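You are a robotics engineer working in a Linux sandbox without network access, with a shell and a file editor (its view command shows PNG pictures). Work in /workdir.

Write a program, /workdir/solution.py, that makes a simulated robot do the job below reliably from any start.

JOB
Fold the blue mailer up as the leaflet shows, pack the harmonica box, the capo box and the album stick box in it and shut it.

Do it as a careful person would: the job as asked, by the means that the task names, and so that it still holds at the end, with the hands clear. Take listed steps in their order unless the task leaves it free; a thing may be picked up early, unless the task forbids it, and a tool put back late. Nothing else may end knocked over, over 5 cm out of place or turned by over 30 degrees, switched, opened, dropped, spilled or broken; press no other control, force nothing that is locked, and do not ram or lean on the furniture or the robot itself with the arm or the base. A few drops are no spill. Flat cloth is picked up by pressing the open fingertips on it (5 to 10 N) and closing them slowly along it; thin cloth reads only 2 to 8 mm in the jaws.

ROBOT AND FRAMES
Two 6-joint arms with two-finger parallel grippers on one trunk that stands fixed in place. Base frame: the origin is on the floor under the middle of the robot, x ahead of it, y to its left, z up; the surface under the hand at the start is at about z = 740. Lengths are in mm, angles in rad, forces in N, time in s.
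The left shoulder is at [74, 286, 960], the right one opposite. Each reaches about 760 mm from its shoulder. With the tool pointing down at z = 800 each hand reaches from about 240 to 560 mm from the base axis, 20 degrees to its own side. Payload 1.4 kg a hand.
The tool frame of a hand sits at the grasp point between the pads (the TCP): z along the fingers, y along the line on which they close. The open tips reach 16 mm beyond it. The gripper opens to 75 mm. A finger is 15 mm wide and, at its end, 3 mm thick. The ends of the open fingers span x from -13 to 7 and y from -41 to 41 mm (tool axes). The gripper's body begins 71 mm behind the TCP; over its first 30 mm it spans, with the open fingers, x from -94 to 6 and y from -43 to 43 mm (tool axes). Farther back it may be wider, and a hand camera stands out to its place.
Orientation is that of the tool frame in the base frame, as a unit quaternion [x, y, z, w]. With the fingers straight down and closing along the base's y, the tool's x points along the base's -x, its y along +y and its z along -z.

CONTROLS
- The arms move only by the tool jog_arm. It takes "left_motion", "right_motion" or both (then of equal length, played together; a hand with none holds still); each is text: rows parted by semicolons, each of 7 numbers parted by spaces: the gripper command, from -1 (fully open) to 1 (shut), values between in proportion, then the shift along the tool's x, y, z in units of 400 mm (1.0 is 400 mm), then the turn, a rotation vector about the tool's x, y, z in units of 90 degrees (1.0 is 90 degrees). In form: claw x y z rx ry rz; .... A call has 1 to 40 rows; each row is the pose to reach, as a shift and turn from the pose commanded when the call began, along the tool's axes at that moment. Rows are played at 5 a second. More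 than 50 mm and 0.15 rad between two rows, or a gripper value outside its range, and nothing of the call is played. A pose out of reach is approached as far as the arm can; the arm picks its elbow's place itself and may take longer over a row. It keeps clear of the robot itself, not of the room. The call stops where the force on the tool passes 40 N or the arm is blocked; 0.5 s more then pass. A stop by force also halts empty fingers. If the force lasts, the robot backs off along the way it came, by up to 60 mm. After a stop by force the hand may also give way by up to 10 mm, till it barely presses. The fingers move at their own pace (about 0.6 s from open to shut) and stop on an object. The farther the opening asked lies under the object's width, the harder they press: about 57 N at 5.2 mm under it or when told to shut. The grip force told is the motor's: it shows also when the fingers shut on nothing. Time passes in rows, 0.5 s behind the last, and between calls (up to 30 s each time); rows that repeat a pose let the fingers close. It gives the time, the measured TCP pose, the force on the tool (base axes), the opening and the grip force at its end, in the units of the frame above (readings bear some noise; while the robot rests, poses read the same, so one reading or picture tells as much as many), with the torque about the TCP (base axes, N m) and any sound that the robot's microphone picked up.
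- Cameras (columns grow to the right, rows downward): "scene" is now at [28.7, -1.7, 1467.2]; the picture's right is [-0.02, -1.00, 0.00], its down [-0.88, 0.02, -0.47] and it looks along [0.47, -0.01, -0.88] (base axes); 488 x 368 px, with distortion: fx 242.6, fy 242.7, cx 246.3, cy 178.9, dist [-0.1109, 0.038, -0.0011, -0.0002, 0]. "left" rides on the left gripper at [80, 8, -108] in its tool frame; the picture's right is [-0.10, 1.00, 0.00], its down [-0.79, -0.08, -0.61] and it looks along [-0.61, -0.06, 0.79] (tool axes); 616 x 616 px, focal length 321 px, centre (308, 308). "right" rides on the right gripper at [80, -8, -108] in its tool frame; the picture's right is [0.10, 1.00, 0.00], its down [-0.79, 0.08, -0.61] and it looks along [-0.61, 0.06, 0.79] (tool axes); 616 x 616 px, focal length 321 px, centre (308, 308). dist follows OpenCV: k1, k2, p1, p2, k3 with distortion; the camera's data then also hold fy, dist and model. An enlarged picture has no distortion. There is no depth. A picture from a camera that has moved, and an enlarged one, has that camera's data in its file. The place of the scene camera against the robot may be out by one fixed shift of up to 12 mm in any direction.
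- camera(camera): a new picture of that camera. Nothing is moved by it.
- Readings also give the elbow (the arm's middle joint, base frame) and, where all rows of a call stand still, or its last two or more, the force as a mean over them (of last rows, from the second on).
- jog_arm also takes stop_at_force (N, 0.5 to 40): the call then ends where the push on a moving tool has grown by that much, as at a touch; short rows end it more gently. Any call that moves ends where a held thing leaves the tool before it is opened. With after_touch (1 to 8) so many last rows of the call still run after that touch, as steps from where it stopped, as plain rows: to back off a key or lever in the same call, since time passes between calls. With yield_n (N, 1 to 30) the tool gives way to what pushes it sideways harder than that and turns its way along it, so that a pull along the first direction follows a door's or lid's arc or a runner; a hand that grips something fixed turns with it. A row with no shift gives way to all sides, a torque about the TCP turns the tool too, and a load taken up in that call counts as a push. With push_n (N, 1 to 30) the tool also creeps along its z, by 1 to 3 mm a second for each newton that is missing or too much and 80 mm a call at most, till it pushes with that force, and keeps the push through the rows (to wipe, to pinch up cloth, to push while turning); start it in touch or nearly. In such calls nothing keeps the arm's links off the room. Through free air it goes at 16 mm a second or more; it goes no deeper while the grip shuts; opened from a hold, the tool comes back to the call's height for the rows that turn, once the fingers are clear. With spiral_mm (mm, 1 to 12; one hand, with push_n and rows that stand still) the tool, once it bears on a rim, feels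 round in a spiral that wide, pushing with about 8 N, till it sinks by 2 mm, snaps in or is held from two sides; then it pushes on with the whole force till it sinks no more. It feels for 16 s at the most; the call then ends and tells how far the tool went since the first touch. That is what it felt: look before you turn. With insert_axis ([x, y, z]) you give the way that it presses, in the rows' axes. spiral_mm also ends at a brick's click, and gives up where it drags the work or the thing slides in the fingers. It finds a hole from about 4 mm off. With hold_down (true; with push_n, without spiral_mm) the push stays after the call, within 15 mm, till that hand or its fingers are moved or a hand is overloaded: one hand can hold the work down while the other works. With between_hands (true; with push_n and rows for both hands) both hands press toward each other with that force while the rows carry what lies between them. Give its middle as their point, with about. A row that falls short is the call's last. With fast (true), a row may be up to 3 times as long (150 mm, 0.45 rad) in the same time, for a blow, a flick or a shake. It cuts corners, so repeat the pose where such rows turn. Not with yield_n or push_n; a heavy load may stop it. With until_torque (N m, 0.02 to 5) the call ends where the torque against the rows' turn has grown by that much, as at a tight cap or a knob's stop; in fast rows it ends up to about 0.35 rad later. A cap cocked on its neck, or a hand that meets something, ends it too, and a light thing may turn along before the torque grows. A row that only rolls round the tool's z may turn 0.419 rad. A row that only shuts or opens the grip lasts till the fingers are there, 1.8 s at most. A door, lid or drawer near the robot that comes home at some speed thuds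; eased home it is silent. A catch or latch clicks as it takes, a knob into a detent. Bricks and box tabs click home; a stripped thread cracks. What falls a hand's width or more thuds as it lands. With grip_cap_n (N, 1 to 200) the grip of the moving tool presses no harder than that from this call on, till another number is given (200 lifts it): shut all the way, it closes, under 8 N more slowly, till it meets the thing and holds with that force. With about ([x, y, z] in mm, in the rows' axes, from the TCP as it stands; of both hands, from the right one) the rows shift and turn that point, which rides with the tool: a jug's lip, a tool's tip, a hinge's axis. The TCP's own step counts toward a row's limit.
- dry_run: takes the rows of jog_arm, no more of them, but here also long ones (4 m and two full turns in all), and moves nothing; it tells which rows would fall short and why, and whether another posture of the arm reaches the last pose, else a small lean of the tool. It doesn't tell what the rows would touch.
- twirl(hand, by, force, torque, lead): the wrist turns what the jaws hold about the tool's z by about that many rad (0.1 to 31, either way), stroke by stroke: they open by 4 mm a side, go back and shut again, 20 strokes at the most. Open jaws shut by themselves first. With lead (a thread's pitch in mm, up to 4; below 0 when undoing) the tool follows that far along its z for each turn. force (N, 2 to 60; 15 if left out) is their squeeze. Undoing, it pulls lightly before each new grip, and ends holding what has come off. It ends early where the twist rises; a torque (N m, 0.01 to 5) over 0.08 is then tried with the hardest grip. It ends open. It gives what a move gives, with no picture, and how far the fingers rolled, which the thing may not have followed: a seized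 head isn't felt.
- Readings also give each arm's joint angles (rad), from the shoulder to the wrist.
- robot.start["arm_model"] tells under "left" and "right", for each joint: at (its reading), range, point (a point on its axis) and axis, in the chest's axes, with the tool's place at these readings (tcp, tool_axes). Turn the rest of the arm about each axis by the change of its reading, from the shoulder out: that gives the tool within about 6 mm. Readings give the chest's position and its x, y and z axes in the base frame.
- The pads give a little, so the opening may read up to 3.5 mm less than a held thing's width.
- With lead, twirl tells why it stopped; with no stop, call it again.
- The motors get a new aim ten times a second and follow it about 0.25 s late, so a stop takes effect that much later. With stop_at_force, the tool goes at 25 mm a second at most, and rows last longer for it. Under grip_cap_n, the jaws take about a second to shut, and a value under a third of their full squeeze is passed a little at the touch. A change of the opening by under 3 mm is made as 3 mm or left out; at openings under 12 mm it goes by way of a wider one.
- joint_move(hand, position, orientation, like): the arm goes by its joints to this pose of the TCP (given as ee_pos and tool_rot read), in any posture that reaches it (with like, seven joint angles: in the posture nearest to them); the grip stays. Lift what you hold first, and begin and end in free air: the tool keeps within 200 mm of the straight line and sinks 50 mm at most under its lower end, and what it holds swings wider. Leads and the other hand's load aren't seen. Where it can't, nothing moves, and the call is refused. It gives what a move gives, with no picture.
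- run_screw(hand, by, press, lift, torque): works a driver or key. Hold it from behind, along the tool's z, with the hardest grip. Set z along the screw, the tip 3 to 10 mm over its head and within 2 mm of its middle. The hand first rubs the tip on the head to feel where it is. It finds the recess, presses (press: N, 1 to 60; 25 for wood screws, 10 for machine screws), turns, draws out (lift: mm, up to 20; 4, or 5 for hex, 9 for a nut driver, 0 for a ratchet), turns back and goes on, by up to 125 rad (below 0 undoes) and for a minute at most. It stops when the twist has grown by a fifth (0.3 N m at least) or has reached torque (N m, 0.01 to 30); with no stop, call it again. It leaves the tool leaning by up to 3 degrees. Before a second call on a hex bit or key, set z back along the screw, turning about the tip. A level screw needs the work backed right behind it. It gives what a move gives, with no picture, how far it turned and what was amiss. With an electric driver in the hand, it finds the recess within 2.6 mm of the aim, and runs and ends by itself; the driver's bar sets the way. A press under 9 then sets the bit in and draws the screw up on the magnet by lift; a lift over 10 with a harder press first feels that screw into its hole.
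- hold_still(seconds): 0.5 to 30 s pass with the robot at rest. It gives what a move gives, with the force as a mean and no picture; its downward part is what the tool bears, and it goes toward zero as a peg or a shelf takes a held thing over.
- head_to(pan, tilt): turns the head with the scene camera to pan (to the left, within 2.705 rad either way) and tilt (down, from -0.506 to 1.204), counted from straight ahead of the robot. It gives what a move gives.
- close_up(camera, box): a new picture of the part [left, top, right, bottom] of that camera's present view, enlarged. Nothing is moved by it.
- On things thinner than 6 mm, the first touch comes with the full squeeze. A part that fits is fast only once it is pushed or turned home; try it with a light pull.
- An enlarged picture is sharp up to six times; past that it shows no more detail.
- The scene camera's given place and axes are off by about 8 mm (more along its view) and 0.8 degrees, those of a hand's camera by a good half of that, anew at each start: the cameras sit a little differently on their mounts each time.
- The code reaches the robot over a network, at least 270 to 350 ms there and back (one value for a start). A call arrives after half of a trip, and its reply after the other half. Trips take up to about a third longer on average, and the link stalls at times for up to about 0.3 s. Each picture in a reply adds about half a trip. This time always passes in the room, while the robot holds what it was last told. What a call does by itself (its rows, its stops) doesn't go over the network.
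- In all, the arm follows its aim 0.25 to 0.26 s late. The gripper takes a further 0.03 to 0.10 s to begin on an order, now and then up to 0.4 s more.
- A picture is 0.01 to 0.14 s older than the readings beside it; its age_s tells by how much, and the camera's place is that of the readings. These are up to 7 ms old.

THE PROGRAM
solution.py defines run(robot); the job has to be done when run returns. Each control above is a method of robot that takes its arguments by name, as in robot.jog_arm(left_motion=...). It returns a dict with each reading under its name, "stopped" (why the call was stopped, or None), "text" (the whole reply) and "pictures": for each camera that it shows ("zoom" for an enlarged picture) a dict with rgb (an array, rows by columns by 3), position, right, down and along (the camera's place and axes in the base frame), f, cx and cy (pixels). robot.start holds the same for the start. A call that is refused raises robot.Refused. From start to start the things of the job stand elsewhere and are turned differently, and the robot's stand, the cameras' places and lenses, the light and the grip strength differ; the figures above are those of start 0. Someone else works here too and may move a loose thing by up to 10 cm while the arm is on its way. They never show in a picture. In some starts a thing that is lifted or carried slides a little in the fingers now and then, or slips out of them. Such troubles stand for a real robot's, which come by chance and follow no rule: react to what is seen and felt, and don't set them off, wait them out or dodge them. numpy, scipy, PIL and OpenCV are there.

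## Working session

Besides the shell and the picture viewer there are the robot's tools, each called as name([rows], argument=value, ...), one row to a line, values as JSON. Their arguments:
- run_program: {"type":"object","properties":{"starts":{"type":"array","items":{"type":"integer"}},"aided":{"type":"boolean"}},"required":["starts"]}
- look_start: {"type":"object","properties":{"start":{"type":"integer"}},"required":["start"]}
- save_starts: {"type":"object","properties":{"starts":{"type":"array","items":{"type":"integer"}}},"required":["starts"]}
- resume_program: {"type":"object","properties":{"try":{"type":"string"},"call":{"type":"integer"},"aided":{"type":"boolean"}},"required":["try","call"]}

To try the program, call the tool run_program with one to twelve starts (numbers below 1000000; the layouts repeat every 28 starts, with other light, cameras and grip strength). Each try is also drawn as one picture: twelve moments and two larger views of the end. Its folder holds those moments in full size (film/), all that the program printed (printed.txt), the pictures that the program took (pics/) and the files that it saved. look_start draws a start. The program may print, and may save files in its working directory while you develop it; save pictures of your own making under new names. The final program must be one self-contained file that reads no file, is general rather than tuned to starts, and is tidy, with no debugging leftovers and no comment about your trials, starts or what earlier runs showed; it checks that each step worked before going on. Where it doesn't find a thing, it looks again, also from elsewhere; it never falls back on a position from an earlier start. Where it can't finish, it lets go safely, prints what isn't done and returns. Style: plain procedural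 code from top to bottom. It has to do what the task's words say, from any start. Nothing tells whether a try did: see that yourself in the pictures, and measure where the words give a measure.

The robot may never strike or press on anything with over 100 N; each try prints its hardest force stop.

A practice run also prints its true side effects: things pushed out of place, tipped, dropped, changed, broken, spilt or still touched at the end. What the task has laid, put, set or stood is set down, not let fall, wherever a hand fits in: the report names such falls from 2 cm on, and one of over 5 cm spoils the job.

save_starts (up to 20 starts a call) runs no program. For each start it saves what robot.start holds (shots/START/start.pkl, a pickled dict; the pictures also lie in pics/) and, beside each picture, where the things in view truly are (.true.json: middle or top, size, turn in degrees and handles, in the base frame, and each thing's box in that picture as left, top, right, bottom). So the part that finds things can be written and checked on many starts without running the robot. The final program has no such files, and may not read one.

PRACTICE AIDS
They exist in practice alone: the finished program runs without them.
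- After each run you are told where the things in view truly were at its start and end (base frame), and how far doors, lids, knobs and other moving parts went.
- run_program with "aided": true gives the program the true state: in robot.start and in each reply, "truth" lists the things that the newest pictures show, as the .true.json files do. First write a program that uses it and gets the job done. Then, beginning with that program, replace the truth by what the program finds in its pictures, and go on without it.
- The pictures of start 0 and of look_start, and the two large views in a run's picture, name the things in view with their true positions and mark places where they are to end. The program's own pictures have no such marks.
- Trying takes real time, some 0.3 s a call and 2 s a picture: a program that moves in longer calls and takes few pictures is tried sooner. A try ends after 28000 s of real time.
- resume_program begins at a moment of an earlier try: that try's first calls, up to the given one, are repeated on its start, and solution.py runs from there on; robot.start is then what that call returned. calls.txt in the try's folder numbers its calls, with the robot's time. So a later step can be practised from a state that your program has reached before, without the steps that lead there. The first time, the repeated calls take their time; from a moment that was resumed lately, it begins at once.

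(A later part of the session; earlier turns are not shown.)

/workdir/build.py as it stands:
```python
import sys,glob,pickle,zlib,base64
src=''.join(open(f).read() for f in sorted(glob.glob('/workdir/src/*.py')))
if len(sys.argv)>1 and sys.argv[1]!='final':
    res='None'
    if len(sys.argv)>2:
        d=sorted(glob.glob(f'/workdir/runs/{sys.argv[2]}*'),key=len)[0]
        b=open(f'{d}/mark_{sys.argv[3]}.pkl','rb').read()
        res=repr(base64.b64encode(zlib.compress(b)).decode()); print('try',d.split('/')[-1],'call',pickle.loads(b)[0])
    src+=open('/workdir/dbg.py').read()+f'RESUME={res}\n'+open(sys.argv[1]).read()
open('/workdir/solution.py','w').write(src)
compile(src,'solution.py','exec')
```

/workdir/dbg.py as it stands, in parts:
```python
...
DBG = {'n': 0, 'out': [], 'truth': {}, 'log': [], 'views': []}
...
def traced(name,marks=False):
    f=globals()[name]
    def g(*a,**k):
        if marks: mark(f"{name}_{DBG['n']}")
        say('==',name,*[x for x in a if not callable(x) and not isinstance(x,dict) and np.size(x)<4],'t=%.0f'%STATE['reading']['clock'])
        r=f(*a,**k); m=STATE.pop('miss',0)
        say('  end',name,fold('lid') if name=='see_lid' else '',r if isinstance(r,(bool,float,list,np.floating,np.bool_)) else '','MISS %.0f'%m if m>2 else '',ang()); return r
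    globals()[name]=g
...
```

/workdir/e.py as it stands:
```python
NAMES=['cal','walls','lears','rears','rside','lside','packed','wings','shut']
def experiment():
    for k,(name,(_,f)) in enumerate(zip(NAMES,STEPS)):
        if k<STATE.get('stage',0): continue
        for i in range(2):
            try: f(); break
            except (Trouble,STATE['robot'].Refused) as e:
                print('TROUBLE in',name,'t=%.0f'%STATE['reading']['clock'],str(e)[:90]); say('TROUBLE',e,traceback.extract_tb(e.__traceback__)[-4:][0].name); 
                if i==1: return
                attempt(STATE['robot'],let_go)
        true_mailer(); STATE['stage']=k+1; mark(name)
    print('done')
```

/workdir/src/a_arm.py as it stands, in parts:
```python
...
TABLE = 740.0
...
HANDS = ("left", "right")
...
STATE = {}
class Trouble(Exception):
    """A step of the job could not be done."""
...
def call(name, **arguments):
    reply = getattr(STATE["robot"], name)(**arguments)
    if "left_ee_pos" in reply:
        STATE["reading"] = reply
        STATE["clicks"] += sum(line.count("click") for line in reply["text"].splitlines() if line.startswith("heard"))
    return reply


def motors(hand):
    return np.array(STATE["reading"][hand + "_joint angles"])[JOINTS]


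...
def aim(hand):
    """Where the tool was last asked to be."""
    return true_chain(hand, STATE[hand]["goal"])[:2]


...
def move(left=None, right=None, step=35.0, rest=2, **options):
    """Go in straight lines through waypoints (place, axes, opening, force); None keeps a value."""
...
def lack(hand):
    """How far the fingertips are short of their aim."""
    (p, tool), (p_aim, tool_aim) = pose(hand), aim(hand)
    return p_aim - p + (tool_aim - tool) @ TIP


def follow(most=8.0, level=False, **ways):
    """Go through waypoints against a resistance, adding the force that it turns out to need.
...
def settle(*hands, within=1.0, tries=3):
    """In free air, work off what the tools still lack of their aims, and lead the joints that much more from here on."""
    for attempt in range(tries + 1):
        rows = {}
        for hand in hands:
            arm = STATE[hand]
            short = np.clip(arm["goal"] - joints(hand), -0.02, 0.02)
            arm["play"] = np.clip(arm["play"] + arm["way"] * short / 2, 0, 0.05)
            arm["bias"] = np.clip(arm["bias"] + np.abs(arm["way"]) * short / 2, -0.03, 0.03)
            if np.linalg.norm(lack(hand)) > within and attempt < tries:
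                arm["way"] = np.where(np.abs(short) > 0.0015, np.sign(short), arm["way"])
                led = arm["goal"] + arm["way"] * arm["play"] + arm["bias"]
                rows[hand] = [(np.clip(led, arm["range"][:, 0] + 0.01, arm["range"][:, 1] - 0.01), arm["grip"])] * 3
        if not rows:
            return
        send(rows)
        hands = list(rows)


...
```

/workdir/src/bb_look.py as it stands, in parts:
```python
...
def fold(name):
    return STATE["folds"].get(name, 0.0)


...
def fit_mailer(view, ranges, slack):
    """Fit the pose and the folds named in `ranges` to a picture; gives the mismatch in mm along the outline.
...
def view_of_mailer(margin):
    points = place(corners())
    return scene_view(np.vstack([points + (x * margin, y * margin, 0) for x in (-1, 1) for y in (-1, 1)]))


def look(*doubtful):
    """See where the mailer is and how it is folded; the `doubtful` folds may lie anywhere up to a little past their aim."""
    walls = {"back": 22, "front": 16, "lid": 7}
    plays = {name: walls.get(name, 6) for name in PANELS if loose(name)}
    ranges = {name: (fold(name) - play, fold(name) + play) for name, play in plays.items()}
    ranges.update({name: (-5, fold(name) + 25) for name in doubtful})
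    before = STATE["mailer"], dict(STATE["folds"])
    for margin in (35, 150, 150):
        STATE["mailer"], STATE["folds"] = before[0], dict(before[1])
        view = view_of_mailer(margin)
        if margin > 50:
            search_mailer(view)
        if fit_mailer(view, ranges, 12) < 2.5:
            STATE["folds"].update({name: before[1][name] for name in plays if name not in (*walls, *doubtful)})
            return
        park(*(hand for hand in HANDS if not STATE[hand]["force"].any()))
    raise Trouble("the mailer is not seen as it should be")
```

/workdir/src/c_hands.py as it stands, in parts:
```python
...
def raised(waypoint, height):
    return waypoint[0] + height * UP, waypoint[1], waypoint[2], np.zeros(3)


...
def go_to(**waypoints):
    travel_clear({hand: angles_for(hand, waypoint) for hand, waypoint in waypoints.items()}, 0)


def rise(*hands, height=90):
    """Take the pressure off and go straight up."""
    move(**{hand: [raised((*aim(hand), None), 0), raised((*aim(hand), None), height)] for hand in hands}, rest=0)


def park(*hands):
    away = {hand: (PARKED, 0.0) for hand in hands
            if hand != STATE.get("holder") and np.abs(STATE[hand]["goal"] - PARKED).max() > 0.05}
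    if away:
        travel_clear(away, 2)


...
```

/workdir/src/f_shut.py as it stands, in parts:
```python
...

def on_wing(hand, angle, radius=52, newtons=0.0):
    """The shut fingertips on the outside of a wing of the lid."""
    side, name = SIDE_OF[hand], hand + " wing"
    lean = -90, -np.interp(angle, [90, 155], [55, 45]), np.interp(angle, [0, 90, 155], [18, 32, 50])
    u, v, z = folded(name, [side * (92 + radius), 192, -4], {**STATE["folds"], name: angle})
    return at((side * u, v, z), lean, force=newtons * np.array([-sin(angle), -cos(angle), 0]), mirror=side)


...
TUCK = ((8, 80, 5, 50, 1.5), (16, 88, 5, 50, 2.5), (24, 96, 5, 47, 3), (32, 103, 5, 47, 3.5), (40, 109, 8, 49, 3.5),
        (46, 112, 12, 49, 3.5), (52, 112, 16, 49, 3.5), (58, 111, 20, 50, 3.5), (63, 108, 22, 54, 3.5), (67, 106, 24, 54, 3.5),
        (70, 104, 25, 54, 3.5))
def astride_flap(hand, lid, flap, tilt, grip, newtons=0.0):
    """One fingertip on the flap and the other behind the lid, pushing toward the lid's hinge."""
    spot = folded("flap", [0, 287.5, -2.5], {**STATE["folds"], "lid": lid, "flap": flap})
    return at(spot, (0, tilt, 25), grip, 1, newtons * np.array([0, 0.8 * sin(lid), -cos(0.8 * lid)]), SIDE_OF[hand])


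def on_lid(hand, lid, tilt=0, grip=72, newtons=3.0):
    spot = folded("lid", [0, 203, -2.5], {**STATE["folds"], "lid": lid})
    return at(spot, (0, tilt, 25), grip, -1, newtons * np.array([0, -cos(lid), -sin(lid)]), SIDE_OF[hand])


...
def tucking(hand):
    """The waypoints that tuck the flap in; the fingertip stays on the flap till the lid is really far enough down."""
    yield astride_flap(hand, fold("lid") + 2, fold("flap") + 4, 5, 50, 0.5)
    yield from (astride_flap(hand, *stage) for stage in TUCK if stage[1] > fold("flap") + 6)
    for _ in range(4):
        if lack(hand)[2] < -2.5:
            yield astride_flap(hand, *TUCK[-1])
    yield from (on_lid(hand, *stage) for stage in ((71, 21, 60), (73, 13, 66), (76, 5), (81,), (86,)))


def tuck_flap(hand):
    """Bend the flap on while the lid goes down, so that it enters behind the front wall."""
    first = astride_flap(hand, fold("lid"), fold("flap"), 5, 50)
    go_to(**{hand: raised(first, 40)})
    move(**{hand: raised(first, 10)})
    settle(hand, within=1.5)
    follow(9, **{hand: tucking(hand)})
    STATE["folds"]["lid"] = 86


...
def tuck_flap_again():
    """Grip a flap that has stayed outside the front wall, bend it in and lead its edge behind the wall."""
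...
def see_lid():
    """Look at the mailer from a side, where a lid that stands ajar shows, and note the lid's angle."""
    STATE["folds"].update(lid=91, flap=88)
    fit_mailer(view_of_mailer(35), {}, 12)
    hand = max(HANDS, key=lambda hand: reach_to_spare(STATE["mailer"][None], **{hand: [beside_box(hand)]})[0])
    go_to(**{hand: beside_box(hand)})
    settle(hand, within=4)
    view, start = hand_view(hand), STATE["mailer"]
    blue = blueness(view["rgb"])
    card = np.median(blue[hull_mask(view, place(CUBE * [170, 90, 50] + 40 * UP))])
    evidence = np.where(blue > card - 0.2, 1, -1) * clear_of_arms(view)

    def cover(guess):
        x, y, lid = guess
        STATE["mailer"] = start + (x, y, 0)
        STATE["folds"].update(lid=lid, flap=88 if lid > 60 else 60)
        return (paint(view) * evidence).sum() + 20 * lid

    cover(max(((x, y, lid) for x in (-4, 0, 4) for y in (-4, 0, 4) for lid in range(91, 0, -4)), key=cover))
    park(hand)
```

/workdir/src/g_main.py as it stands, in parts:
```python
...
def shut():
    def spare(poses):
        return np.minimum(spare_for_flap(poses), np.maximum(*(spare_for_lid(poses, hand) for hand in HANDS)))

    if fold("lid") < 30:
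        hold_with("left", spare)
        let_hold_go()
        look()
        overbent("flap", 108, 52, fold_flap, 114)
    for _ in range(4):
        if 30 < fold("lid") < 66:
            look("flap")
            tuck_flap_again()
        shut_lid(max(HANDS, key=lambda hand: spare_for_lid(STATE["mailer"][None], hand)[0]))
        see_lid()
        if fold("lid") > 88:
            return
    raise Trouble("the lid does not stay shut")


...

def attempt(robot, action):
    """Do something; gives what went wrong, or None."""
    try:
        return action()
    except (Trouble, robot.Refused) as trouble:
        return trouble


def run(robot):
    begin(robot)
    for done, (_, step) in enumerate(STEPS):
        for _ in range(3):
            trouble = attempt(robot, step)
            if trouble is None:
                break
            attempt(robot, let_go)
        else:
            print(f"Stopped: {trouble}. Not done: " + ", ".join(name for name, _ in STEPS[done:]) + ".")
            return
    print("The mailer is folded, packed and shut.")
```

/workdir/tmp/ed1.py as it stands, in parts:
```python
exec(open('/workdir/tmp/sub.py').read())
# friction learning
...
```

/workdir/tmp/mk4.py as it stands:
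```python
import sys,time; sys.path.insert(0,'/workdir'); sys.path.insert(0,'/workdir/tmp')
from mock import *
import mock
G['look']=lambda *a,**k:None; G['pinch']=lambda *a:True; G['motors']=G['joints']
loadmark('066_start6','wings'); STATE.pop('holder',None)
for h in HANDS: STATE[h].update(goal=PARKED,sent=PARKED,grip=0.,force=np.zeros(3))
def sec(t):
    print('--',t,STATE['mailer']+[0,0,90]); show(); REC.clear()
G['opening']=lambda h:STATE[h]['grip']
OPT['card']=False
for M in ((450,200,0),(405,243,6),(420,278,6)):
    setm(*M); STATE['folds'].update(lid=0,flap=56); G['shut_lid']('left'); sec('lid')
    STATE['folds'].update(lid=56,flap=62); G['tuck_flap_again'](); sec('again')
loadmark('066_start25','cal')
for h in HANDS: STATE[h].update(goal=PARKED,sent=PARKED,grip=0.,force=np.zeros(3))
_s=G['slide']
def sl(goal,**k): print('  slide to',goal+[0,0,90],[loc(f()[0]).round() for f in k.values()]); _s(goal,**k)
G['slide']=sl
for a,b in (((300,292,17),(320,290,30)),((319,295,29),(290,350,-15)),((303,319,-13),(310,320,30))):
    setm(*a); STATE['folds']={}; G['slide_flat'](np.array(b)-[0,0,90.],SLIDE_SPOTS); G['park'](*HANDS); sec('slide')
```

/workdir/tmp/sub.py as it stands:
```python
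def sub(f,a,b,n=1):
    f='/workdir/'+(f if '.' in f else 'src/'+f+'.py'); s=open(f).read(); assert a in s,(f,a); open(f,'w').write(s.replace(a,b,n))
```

View /workdir/runs/068_start6/film.png

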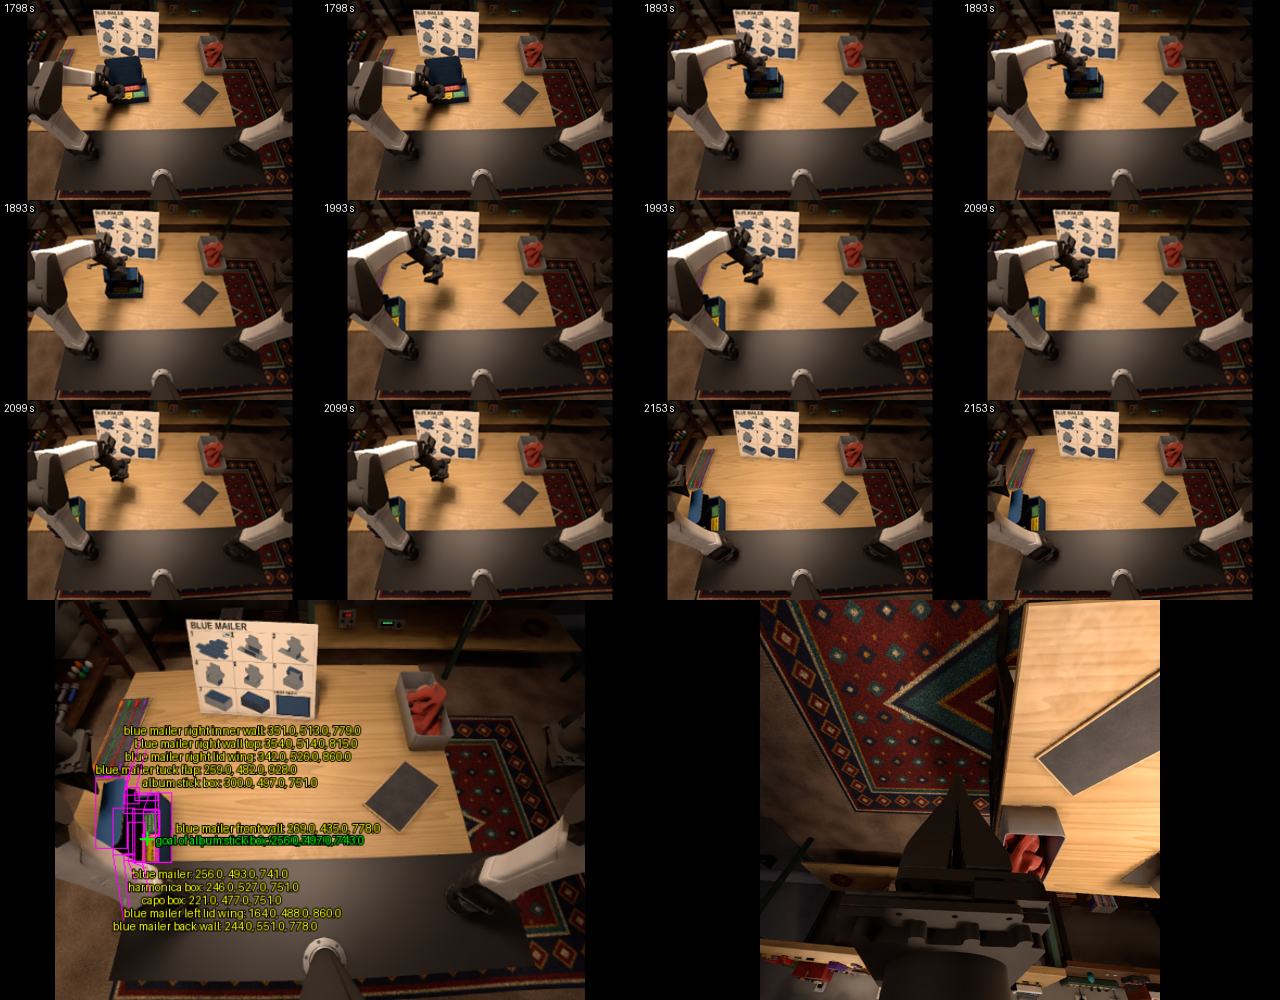

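```bash
cd /workdir && python3 tl.py 068_start6 852 866 l 066_start6 wings
```

```text
852 off [ 1 -6  1] | l (-0 39 146.4) (-1 -9 136.6) op49 lack(-1 -15 -7) F(-0 1 2) flap=130
853 off [ 1 -6  1] | l (-1 31 139.4) (-1 -17 127.3) op49 lack(-1 -11 -8) F(-1 2 4) lid=22
854 off [ 1 -6  1] | l (0 23 133.3) (-1 -23 118.0) op49 lack(-1 -8 -9) F(-1 2 6) lid=30
855 off [  2 -13   1] | l (1 41 127.5) (-0 -30 116.2) op72 lack(-2 -21 -5) F(0 0 4) lid=16 flap=96
856 off [  2 -13   1] | l (2 44 122.7) (-0 -28 114.6) op72 lack(-3 -30 -9) F(0 1 5) lid=14 flap=98
857 off [  2 -13   1] | l (4 43 115.7) (2 -29 106.6) op72 lack(-5 -34 -12) F(1 2 12) lid=15 flap=101
858 off [  2 -13   1] | l (4 39 112.5) (2 -33 103.0) op72 lack(-5 -33 -15) F(-2 3 16) 
859 off [  2 -13   1] | l (4 39 111.8) (2 -33 101.6) op72 lack(-5 -34 -20) F(-1 2 20) 
860 off [  2 -13   1] | l (4 39 109.6) (1 -33 99.5) op72 lack(-4 -35 -24) F(-3 -1 22) lid=17
861 off [  2 -13   1] | l (3 40 107.6) (1 -32 97.1) op72 lack(-4 -36 -25) F(-2 -3 22) 
862 off [  1 -12   1] t7 | l (4 47 107.9) (1 -24 94.9) op72 lack(-5 -44 -26) F(-3 -1 22) lid=28
863 off [ 2 -9  1] t20 | l (3 58 105.3) (1 -12 88.8) op72 lack(-5 -59 -22) F(-2 1 17) lid=43
864 off [  3 -19   1] | l (2 45 117.5) (-0 -27 107.5) op72 lack(-4 -33 -20) F(0 1 2) lid=16
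865 off [  0 -46   2] | l (-0 42 189.4) (-3 -30 188.1) op72 lack(2 -4 -6) F(0 0 -0) lid=14 flap=59
866 off [-289 -206  103] t17 back=90 lid=11 flap=53
```

```bash
cd /workdir && grep -h -A1 "== see_lid" runs/06[5-7]_start*/out.txt | grep look | sed 's/.*q=\([0-9.]*\).*/\1/' | tr '\n' ' '; cat > tmp/ed2.py <<'E'
exec(open('/workdir/tmp/sub.py').read())
sub('f_shut','''            yield astride_flap(hand, *TUCK[-1])
    yield from (on_lid(hand, *stage) for stage in ((71, 21, 60), (73, 13, 66), (76, 5), (81,), (86,)))
''','''            yield astride_flap(hand, *TUCK[-1])
''')
sub('f_shut','''so that it enters behind the front wall."""
    first''','''so that it enters behind the front wall; True if the lid got that far."""
    first''')
sub('f_shut','''    follow(9, **{hand: tucking(hand)})
    STATE["folds"]["lid"] = 86
''','''    if not follow(9, **{hand: tucking(hand)}) or lack(hand)[2] < -10:
        move(**{hand: [astride_flap(hand, lid, flap - 15, tilt, 66) for lid, flap, tilt, _, _ in TUCK[6::-2]]}, step=15)
        return False
    move(**{hand: [on_lid(hand, 70, 20, 60, 5), on_lid(hand, 71, 13, 66, 5), on_lid(hand, 73, 5, 72, 4)]}, step=4)
    STATE["folds"]["lid"] = 74
    return True
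''')
sub('f_shut','''    if fold("lid") < 30:
        tuck_flap(hand)
    else:
        go_to(**{hand: raised(on_lid(hand, fold("lid")), 50)})
    follow(6, **{hand: [on_lid(hand, angle) for angle in (62, 68, 74, 80, 85, 90, 92, 94) if angle > fold("lid") - 2]})
    call("hold_still", seconds=8)
    move(**{hand: on_lid(hand, 80, newtons=0)}, step=3)
    rise(hand)
    park(hand)
''','''    if fold("lid") >= HALF_SHUT:
        go_to(**{hand: raised(on_lid(hand, fold("lid")), 50)})
    if fold("lid") >= HALF_SHUT or tuck_flap(hand):
        follow(6, **{hand: [on_lid(hand, angle) for angle in (62, 68, 74, 80, 85, 90, 92, 94) if angle > fold("lid") - 2]})
        call("hold_still", seconds=8)
        move(**{hand: on_lid(hand, 80, newtons=0)}, step=3)
    rise(hand, height=TABLE + 280 - aim(hand)[0][2])
    park(hand)
''')
sub('f_shut','''def on_wing(''','''HALF_SHUT = 34  # lid angle from which the flap hangs in front of the mailer


def on_wing(''')
sub('f_shut','''    STATE["folds"].update(lid=91, flap=88)
    fit_mailer(view_of_mailer(35), {}, 12)
''','''    for lid, flap in ((91, 88), (50, 62), (15, 60)):
        STATE["folds"].update(lid=lid, flap=flap)
        if attempt(look) is None:
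            break
    else:
        raise Trouble("the mailer is not seen")
''')
sub('g_main','''    if fold("lid") < 30:
        hold_with''','''    if fold("lid") < HALF_SHUT:
        hold_with''')
sub('g_main','''        if 30 < fold("lid") < 66:
            look("flap")
            tuck_flap_again()
''','''        if fold("lid") < 66:
            look("flap")
        if HALF_SHUT <= fold("lid") < 66:
            tuck_flap_again()
''')
sub('g_main','''def attempt(robot, action):
    """Do something; gives what went wrong, or None."""
    try:
        return action()
    except (Trouble, robot.Refused) as trouble:
        return trouble


''','')
sub('g_main','attempt(robot, step)','attempt(step)')
sub('g_main','attempt(robot, let_go)','attempt(let_go)')
sub('a_arm','''def motors(hand):''','''def attempt(action):
    """Do something; gives what went wrong, or None."""
    try:
        return action()
    except (Trouble, STATE["robot"].Refused) as trouble:
        return trouble


def motors(hand):''')
sub('a_arm','for attempt in range(tries + 1):','for tried in range(tries + 1):')
sub('a_arm','and attempt < tries','and tried < tries')
sub('bb_look','''        park(*(hand for hand in HANDS if not STATE[hand]["force"].any()))
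    raise''','''        park(*(hand for hand in HANDS if not STATE[hand]["force"].any()))
    STATE["mailer"], STATE["folds"] = before
    raise''')
E
python3 tmp/ed2.py; sed -i "s/attempt(STATE\['robot'\],let_go)/attempt(let_go)/" e.py
cat > e2.py <<'E'
def experiment():
    STATE['stage']=8
    global tuck_flap
    new=tuck_flap; DBG['first']=True
    def old(hand):
        if not DBG.pop('first',0): return new(hand)
        lid, flap = fold("lid"), fold("flap")
        first = astride_flap(hand, lid, flap, 5, 50)
        go_to(**{hand: raised(first, 40)})
        move(**{hand: raised(first, 10)})
        settle(hand, within=1.5)
        stages = [(lid + 2, flap + 4, 5, 50, 0.5), *TUCK[:7],TUCK[6],TUCK[6]]
        follow(9, **{hand: [astride_flap(hand, *stage) for stage in stages]})
        move(**{hand: [on_lid(hand, 50, 10, 72,5), on_lid(hand, 52, 5,72,5)]}, step=5)
        STATE['folds']['lid']=60
        return True
    if OLD: tuck_flap=old
    traced('tuck_flap_again')
    shut(); print('done')
OLD=True
E
python3 build.py e2.py 066_start6 wings; python3 tmp/mk4.py | head -6; sed -n 1,95p src/bb_look.py | grep -n -A12 "def tucked_in"
```

```text
0.4 0.4 0.4 0.6 0.4 1.3 1.3 1.3 1.2 0.4 0.6 0.2 0.3 0.3 1.2 1.0 1.0 1.0 0.6 0.4 0.5 try 066_start6 call 809
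-- lid [450. 200.   0.]
-- again [450. 200.   0.]
-- lid [405. 243.   6.]
-- again [405. 243.   6.]
-- lid [420. 278.   6.]
-- again [420. 278.   6.]
24:def tucked_in(name):
25-    """Whether a panel has gone inside others."""
26-    if name.endswith("ear"):
27-        return fold(name.split()[0] + " top") > 80
28-    return (name.endswith("wing") or name == "flap") and fold("lid") > 80
29-
30-
31-def corners():
32-    """The corners of all panels in the mailer's frame."""
33-    return np.vstack([folded(name, FACES[name][0], STATE["folds"]) for name in PANELS])
34-
35-
36-def fixed_point(pixels):
```

resume_program(try="066_start6", call=809, aided=true)

```text
start 6: the program ran to its end; ended at 2062 s after 121 calls; force stops 0; side effects: none; picture: runs/069_start6/film.png
truly, at the start (base frame, mm): blue mailer middle [363.0, 214.0, 741.0], turned -98.0 degrees; harmonica box middle [430.0, -303.0, 756.0], turned -135.0 degrees; blue mailer inside top [367.0, 213.0, 743.0], turned -98.0 degrees; capo box middle [379.0, -252.0, 756.0], turned -135.0 degrees; album stick box middle [328.0, -201.0, 756.0], turned -135.0 degrees; order board middle [379.0, -252.0, 744.0], turned -135.0 degrees; blue mailer right outer wall middle [344.0, 75.0, 741.0], turned to -0.0 degrees (shut 90.0, open 0.0); blue mailer right front ear middle [253.0, 101.0, 741.0], turned to -0.0 degrees (shut 90.0, open 0.0); blue mailer right wall top middle [339.0, 36.0, 741.0], turned to 0.0 degrees (shut 90.0, open 0.0); blue mailer front wall middle [268.0, 226.0, 741.0], turned to 0.0 degrees (shut 90.0, open 0.0); blue mailer right inner wall middle [334.0, -3.0, 741.0], turned to 0.0 degrees (shut 90.0, open 0.0); blue mailer right back ear middle [439.0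, 76.0, 741.0], turned to 0.0 degrees (shut 90.0, open 0.0); blue mailer back wall middle [457.0, 201.0, 741.0], turned to -0.0 degrees (shut 90.0, open 0.0); blue mailer right lid wing middle [534.0, 70.0, 741.0], turned to 0.0 degrees (shut 90.0, open 0.0); blue mailer left front ear middle [286.0, 352.0, 741.0], turned to -0.0 degrees (shut 90.0, open 0.0); blue mailer left outer wall middle [381.0, 353.0, 741.0], turned to -0.0 degrees (shut 90.0, open 0.0)
truly, at the end (base frame, mm): blue mailer middle [431.0, 208.0, 741.0], turned -91.0 degrees; harmonica box middle [468.0, 205.0, 751.0], turned -90.0 degrees; album stick box middle [420.0, 158.0, 751.0], turned -88.0 degrees; blue mailer left wall top middle [432.0, 308.0, 815.0], turned to 85.4 degrees (shut 90.0, open 0.0); blue mailer left front ear middle [399.0, 308.0, 777.0], turned to 89.5 degrees (shut 90.0, open 0.0); blue mailer left outer wall middle [432.0, 311.0, 778.0], turned to 89.6 degrees (shut 90.0, open 0.0); blue mailer left inner wall middle [432.0, 304.0, 779.0], turned to 94.1 degrees (shut 90.0, open 0.0); blue mailer left lid wing middle [433.0, 299.0, 785.0], turned to 92.5 degrees (shut 90.0, open 0.0); purple mini plug middle [492.0, 657.0, 754.0], turned 90.0 degrees; blue mailer front wall middle [371.0, 208.0, 778.0], turned to 89.5 degrees (shut 90.0, open 0.0); blue mailer lid middle [431.0, 208.0, 812.0], turned to 91.5 degrees (shut 90.0, open 0.0); blue mailer tuck flap middle [374.0, 208.0, 777.0], turned to 88.1 degrees (shut 90.0, open 0.0); order board middle [379.0, -252.0, 744.0], turned -135.0 degrees; red mini plug middle [492.0, 689.0, 754.0], turned 90.0 degrees; green mini plug middle [492.0, 721.0, 754.0], turned 90.0 degrees; blue mailer back wall middle [489.0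, 207.0, 778.0], turned to 90.8 degrees (shut 90.0, open 0.0)
truly, parts that move: blue mailer right outer wall turns from 90 (shut) to 0 (open) degrees: -0 at the start, -0 to 89.6 on the way, 89.6 at the end; blue mailer right front ear turns from 90 (shut) to 0 (open) degrees: -0 at the start, -0 to 89.5 on the way, 89.5 at the end; blue mailer right wall top turns from 90 (shut) to 0 (open) degrees: 0 at the start, 0 to 90.5 on the way, 90.3 at the end; blue mailer front wall turns from 90 (shut) to 0 (open) degrees: 0 at the start, 0 to 89.7 on the way, 89.5 at the end; blue mailer right inner wall turns from 90 (shut) to 0 (open) degrees: 0 at the start, 0 to 89.1 on the way, 89.1 at the end; blue mailer right back ear turns from 90 (shut) to 0 (open) degrees: 0 at the start, 0 to 89.5 on the way, 89.5 at the end; blue mailer back wall turns from 90 (shut) to 0 (open) degrees: -0 at the start, -0 to 91.1 on the way, 90.8 at the end; blue mailer right lid wing turns from 90 (shut) to 0 (open) degrees: 0 at the start, 0 to 96.1 on the way, 93.7 at the end
done
```

```bash
cd /workdir; grep -v STOP runs/069_start6/out.txt | cut -c1-170 | sed -n '6,45p'; n=$(grep -m1 "== tuck_flap_again" runs/069_start6/out.txt | sed 's/\[\([0-9]*\)\].*/\1/'); [ -n "$n" ] && python3 tl.py 069_start6 $n $((n+20)) r 066_start6 wings
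```

```text
[839]   end fold_flap    bw=90 fw=89 liw=94 llw=93 low=90 lwt=86 rlw=94 tf=58 | off [-2  0  1] tilt 0
[840] look q=0.0 (464,201,-0) err [ 2.   0.9 -0.2] lid=-1+5 flap=58-3 lw=93+1 rw=94-1
[841] look q=0.0 (464,201,-0) err [ 2.1  0.8 -0.2] lid=-1+5 flap=58-3 lw=93+1 rw=94-1
[841] == shut_lid left t=1869
[868]   >> stopped in row 6 (left hand): the held thing left the tool; the commanded pose is now the measured one
[869]   end shut_lid    bw=90 fw=90 l=17 lfe=90 liw=94 llw=93 low=90 lwt=85 rlw=94 tf=69 | off [  1 -34   0] tilt 0
[869] == see_lid t=1928
[870] look q=14.4 (463,207,1) err [32.9  5.8  1. ] 
[871] look q=8.8 (437,204,-1) err [ 6.8  3.  -0.9] 
[872] look q=8.8 (437,204,-1) err [ 6.8  3.  -0.8] 
[873] look q=6.9 (451,203,0) err [20.6  2.2  0.3] lid=17+20 flap=69-14 lw=93-5 rw=94+1
[874] look q=7.1 (459,207,-18) err [ 28.8   6.  -17.6] lid=17+26 flap=69-8 lw=93+0 rw=94-2
[875] look q=7.1 (459,207,-18) err [ 28.7   6.  -17.6] lid=17+26 flap=69-8 lw=93+0 rw=94-2
[876] look q=4.2 (449,203,-0) err [18.6  1.8  0.1] lid=17+8 flap=69-9 lw=93-12 rw=94-1
[877] look q=0.1 (433,202,-1) err [ 3.3  1.2 -0.5] lid=17+6 flap=69-4 lw=93-0 rw=94-2
[881]   end see_lid 27   fw=90 l=17 lbe=90 liw=94 llw=93 low=90 lwt=85 tf=69 | off [ 5 -7  1] tilt 0
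[882] look q=0.0 (432,202,-1) err [ 2.2  0.9 -0.6] lid=17+5 flap=69-2 lw=93-1 rw=94-1
[882] == shut_lid left t=1948
[912]   end shut_lid    fw=90 l=82 lbe=90 lfe=90 liw=94 llw=92 low=90 lwt=85 tf=96 | off [-1  5  1] tilt 0
[912] == see_lid t=2010
[913] look q=0.3 (437,203,-1) err [-0.2  0.5 -0.5] 
[917]   end see_lid 87   fw=90 l=82 lfe=90 liw=94 llw=92 low=90 lwt=85 tf=96 | off [ 5 -4  0] tilt 0
[917] == shut_lid left t=2021
[925]   end shut_lid    fw=90 l=92 lfe=90 liw=94 llw=92 low=90 lwt=85 tf=88 | off [ 4 -1  0] tilt 0
[925] == see_lid t=2050
[926] look q=0.5 (439,203,-0) err [-0.7  0.  -0.1] 
[930]   end see_lid 91   fw=90 l=92 lfe=90 liw=94 llw=92 low=90 lwt=85 tf=88 | off [ 4 -3  0] tilt 0
```

```bash
cd /workdir && python3 - <<'E'
exec(open('/workdir/tmp/sub.py').read())
sub('f_shut','lack(hand)[2] < -10','lack(hand)[2] < -6.5')
s=open('e2.py').read()
a=s.index('        stages = '); b=s.index("        STATE['folds']['lid']=60")
s=s[:a]+'''        follow(9, **{hand: tucking(hand)})
        move(**{hand:[astride_flap(hand,*TUCK[k][:4],2) for k in (8,7,6,5)]},step=5)
        move(**{hand: [on_lid(hand, 46, 10, 72,2), on_lid(hand, 50, 5,72,3)]}, step=5)
'''+s[b:]
open('e2.py','w').write(s)
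E
python3 build.py e2.py 066_start6 wings
```

```text
try 066_start6 call 809
```

resume_program(try="066_start6", call=809, aided=true)

```text
start 6: the program ran to its end; ended at 2175 s after 167 calls; force stops 0; side effects: none; picture: runs/070_start6/film.png
truly, at the start (base frame, mm): blue mailer middle [363.0, 214.0, 741.0], turned -98.0 degrees; harmonica box middle [430.0, -303.0, 756.0], turned -135.0 degrees; blue mailer inside top [367.0, 213.0, 743.0], turned -98.0 degrees; capo box middle [379.0, -252.0, 756.0], turned -135.0 degrees; album stick box middle [328.0, -201.0, 756.0], turned -135.0 degrees; order board middle [379.0, -252.0, 744.0], turned -135.0 degrees; blue mailer right outer wall middle [344.0, 75.0, 741.0], turned to -0.0 degrees (shut 90.0, open 0.0); blue mailer right front ear middle [253.0, 101.0, 741.0], turned to -0.0 degrees (shut 90.0, open 0.0); blue mailer right wall top middle [339.0, 36.0, 741.0], turned to 0.0 degrees (shut 90.0, open 0.0); blue mailer front wall middle [268.0, 226.0, 741.0], turned to 0.0 degrees (shut 90.0, open 0.0); blue mailer right inner wall middle [334.0, -3.0, 741.0], turned to 0.0 degrees (shut 90.0, open 0.0); blue mailer right back ear middle [439.0, 76.0, 741.0], turned to 0.0 degrees (shut 90.0, open 0.0); blue mailer back wall middle [457.0, 201.0, 741.0], turned to -0.0 degrees (shut 90.0, open 0.0); blue mailer right lid wing middle [534.0, 70.0, 741.0], turned to 0.0 degrees (shut 90.0, open 0.0); blue mailer left front ear middle [286.0, 352.0, 741.0], turned to -0.0 degrees (shut 90.0, open 0.0); blue mailer left outer wall middle [381.0, 353.0, 741.0], turned to -0.0 degrees (shut 90.0, open 0.0)
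truly, at the end (base frame, mm): blue mailer middle [630.0, 198.0, 741.0], turned -107.0 degrees; harmonica box middle [633.0, 193.0, 751.0], turned -107.0 degrees; album stick box middle [579.0, 161.0, 751.0], turned -107.0 degrees; purple mini plug middle [492.0, 657.0, 754.0], turned 90.0 degrees; order board middle [379.0, -252.0, 744.0], turned -135.0 degrees; red mini plug middle [492.0, 689.0, 754.0], turned 90.0 degrees; green mini plug middle [492.0, 721.0, 754.0], turned 90.0 degrees; blue mailer tuck flap middle [572.0, 216.0, 860.0], turned to 74.1 degrees (shut 90.0, open 0.0); blue mailer front wall middle [573.0, 215.0, 778.0], turned to 90.2 degrees (shut 90.0, open 0.0)
truly, parts that move: blue mailer right outer wall turns from 90 (shut) to 0 (open) degrees: -0 at the start, -0 to 89.6 on the way, 89.6 at the end; blue mailer right front ear turns from 90 (shut) to 0 (open) degrees: -0 at the start, -0 to 89.5 on the way, 89.5 at the end; blue mailer right wall top turns from 90 (shut) to 0 (open) degrees: 0 at the start, 0 to 90.5 on the way, 90 at the end; blue mailer front wall turns from 90 (shut) to 0 (open) degrees: 0 at the start, 0 to 91.1 on the way, 90.2 at the end; blue mailer right inner wall turns from 90 (shut) to 0 (open) degrees: 0 at the start, 0 to 89.5 on the way, 89.5 at the end; blue mailer right back ear turns from 90 (shut) to 0 (open) degrees: 0 at the start, 0 to 89.5 on the way, 89.5 at the end; blue mailer back wall turns from 90 (shut) to 0 (open) degrees: -0 at the start, -0 to 91.1 on the way, 90.4 at the end; blue mailer right lid wing turns from 90 (shut) to 0 (open) degrees: 0 at the start, 0 to 118.7 on the way, 93.7 at the end

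  File "solution.py", line 2354, in g
    r=f(*a,**k); m=STATE.pop('miss',0)
  File "solution.py", line 1950, in shut_lid
    go_to(**{hand: raised(on_lid(hand, fold("lid")), 50)})
    ~~~~~^^^^^^^^^^^^^^^^^^^^^^^^^^^^^^^^^^^^^^^^^^^^^^^^^
  File "solution.py", line 1039, in go_to
    travel_clear({hand: angles_for(hand, waypoint) for hand, waypoint in waypoints.items()}, 0)
                        ~~~~~~~~~~^^^^^^^^^^^^^^^^
  File "solution.py", line 983, in angles_for
    raise Trouble(f"a place is out of the {hand} hand's reach")
<run_path>.Trouble: a place is out of the left hand's reach
```

```bash
cd /workdir; grep -v STOP runs/070_start6/out.txt | cut -c1-170 | sed -n '9,45p'; n=$(grep -m1 "== tuck_flap_again" runs/070_start6/out.txt | sed 's/\[\([0-9]*\)\].*/\1/'); [ -n "$n" ] && python3 tl.py 070_start6 $n $((n+20)) r 066_start6 wings
```

```text
[845] == shut_lid left t=1874
[876]   end shut_lid    bw=91 fw=91 l=54 liw=94 llw=93 low=90 lwt=85 rlw=94 tf=59 | off [1 3 1] tilt 0
[876] == see_lid t=1942
[877] look q=1.0 (466,201,-0) err [-1.4  2.2 -1. ] 
[883]   end see_lid 59   bw=91 fw=91 l=54 liw=94 llw=93 low=90 lwt=85 rlw=94 tf=59 | off [ 6 -3  1] tilt 0
[884] look q=0.5 (465,199,1) err [-1.7  0.6 -0.3] lid=54+6 flap=59-4 lw=93+0 rw=94-3
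[884] == tuck_flap_again t=1956
[901]   end tuck_flap_again    fw=90 l=51 liw=94 llw=92 low=90 lwt=85 tf=69 | off [-4 76 -9] tilt 0
[901] == shut_lid left t=1996
[913]   end shut_lid    fw=90 l=44 liw=94 llw=92 low=90 lwt=85 tf=69 | off [-4 78 -9] tilt 0
[913] == see_lid t=2029
[914] look q=14.0 (489,201,3) err [-54.   -2.6  10.8] 
[915] look q=1.6 (543,207,-9) err [ 0.2  3.6 -1.2] 
[919]   end see_lid 51   fw=90 l=44 liw=94 llw=92 low=90 lwt=85 tf=69 | off [ 4 -4  1] tilt 0
[920] look q=0.3 (543,204,-8) err [-0.3  0.4 -0.1] lid=44+5 flap=69-5 lw=92+0 rw=94-0
[920] == tuck_flap_again t=2042
[938]   end tuck_flap_again    fw=90 llw=92 lwt=85 tf=70 | off [-4 68 -9] tilt 0
[938] == shut_lid left t=2083
[950]   end shut_lid   MISS 10 fw=90 llw=92 lwt=85 tf=74 | off [-4 73 -9] tilt 0
[950] == see_lid t=2118
[951] look q=11.1 (568,203,-6) err [-47.6   5.8  10.9] 
[952] look q=1.3 (618,200,-18) err [ 2.5  2.5 -0.9] 
[957]   end see_lid 59   fw=90 llw=92 lwt=85 tf=74 | off [ 4 -5  1] tilt 0
[958] look q=0.2 (616,198,-17) err [ 0.8  0.  -0.2] lid=54+5 flap=74-8 lw=92+0 rw=89+3
[958] == tuck_flap_again t=2134
[976]   end tuck_flap_again    fw=90 tf=74 | off [-5 23  1] tilt 0
[976] == shut_lid left t=2175
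[976] Traceback (most recent call last):
  File "solution.py", line 2294, in run
    experiment()
    ~~~~~~~~~~^^
  File "solution.py", line 2399, in experiment
    shut(); print('done')
    ~~~~^^
  File "solution.py", line 2182, in shut
    shut_lid(max(HANDS, key=lambda hand: spare_for_lid(STATE["mailer"][None], hand)[0]))
    ~~~~~~~~^^^^^^^^^^^^^^^^^^^^^^^^^^^^^^^^^^^^^^^^^^^^^^^^^^^^^^^^^^^^^^^^^^^^^^^^^^^^
885 off [1 2 0] | r (141 -83 141.4) (143 -61 89.7) op56 lack(-3 -0 5) F(1 -2 0) 
886 off [1 2 0] | r (141 -84 146.1) (141 -62 94.2) op56 lack(-2 1 0) F(-0 2 -1) 
887 off [1 2 0] | r (140 -84 146.1) (140 -63 94.1) op56 lack(-1 1 1) F(0 2 -1) 
888 off [-6  3 -1] | r (72 -77 150.0) (72 -56 97.7) op56 lack(-1 5 1) F(2 -3 1) rw=119
889 off [-13   7   1] | r (76 -72 127.2) (76 -70 120.5) op7 lack(0 2 1) F(2 -2 1) lid=52 flap=66 rw=107
890 off [-14  11   1] | r (76 -76 124.1) op2 lack(1 3 0) F(2 -1 1) lid=55 flap=57 rw=102
891 off [-10  12   2] t1 | r (73 -76 120.1) op2 lack(-2 7 8) F(-2 -0 -2) lid=57 flap=61 rw=104
892 off [-7 27  2] t5 | r (71 -81 121.4) op2 lack(-3 11 14) F(-0 -1 -2) flap=67 rw=109
893 off [-8 66  1] t21 | r (71 -107 119.6) op2 lack(-1 7 13) F(-1 3 -3) lid=52 flap=69
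894 off [-7 80  1] t30 | r (71 -115 114.4) op2 lack(-3 7 15) F(-2 2 -3) flap=75 rw=113
895 off [-9 83  1] t36 | r (72 -124 107.2) op2 lack(-2 6 10) F(-1 3 -3) lid=49
896 off [-9 81  1] t40 | r (72 -127 97.2) op2 lack(-2 4 8) F(-1 2 -2) 
897 off [-10  80   0] t41 | r (74 -126 90.7) op2 lack(-1 0 4) F(-1 1 -0) lid=52
898 off [-10  80   0] t41 | r (74 -127 90.6) op2 lack(-1 1 4) F(0 1 -0) 
899 off [-4 76 -9] | r (85 -116 93.7) (83 -103 91.4) op14 lack(1 0 2) F(-1 1 -0) flap=69 rw=94
900 off [-4 76 -9] | r (165 -112 94.2) (163 -98 91.4) op14 lack(-4 7 2) F(-1 1 -1) 
901 off [-4 76 -9] 
902 off [-4 76 -9] 
903 off [-4 76 -9] 
904 off [-4 78 -9] lid=50 flap=77
```

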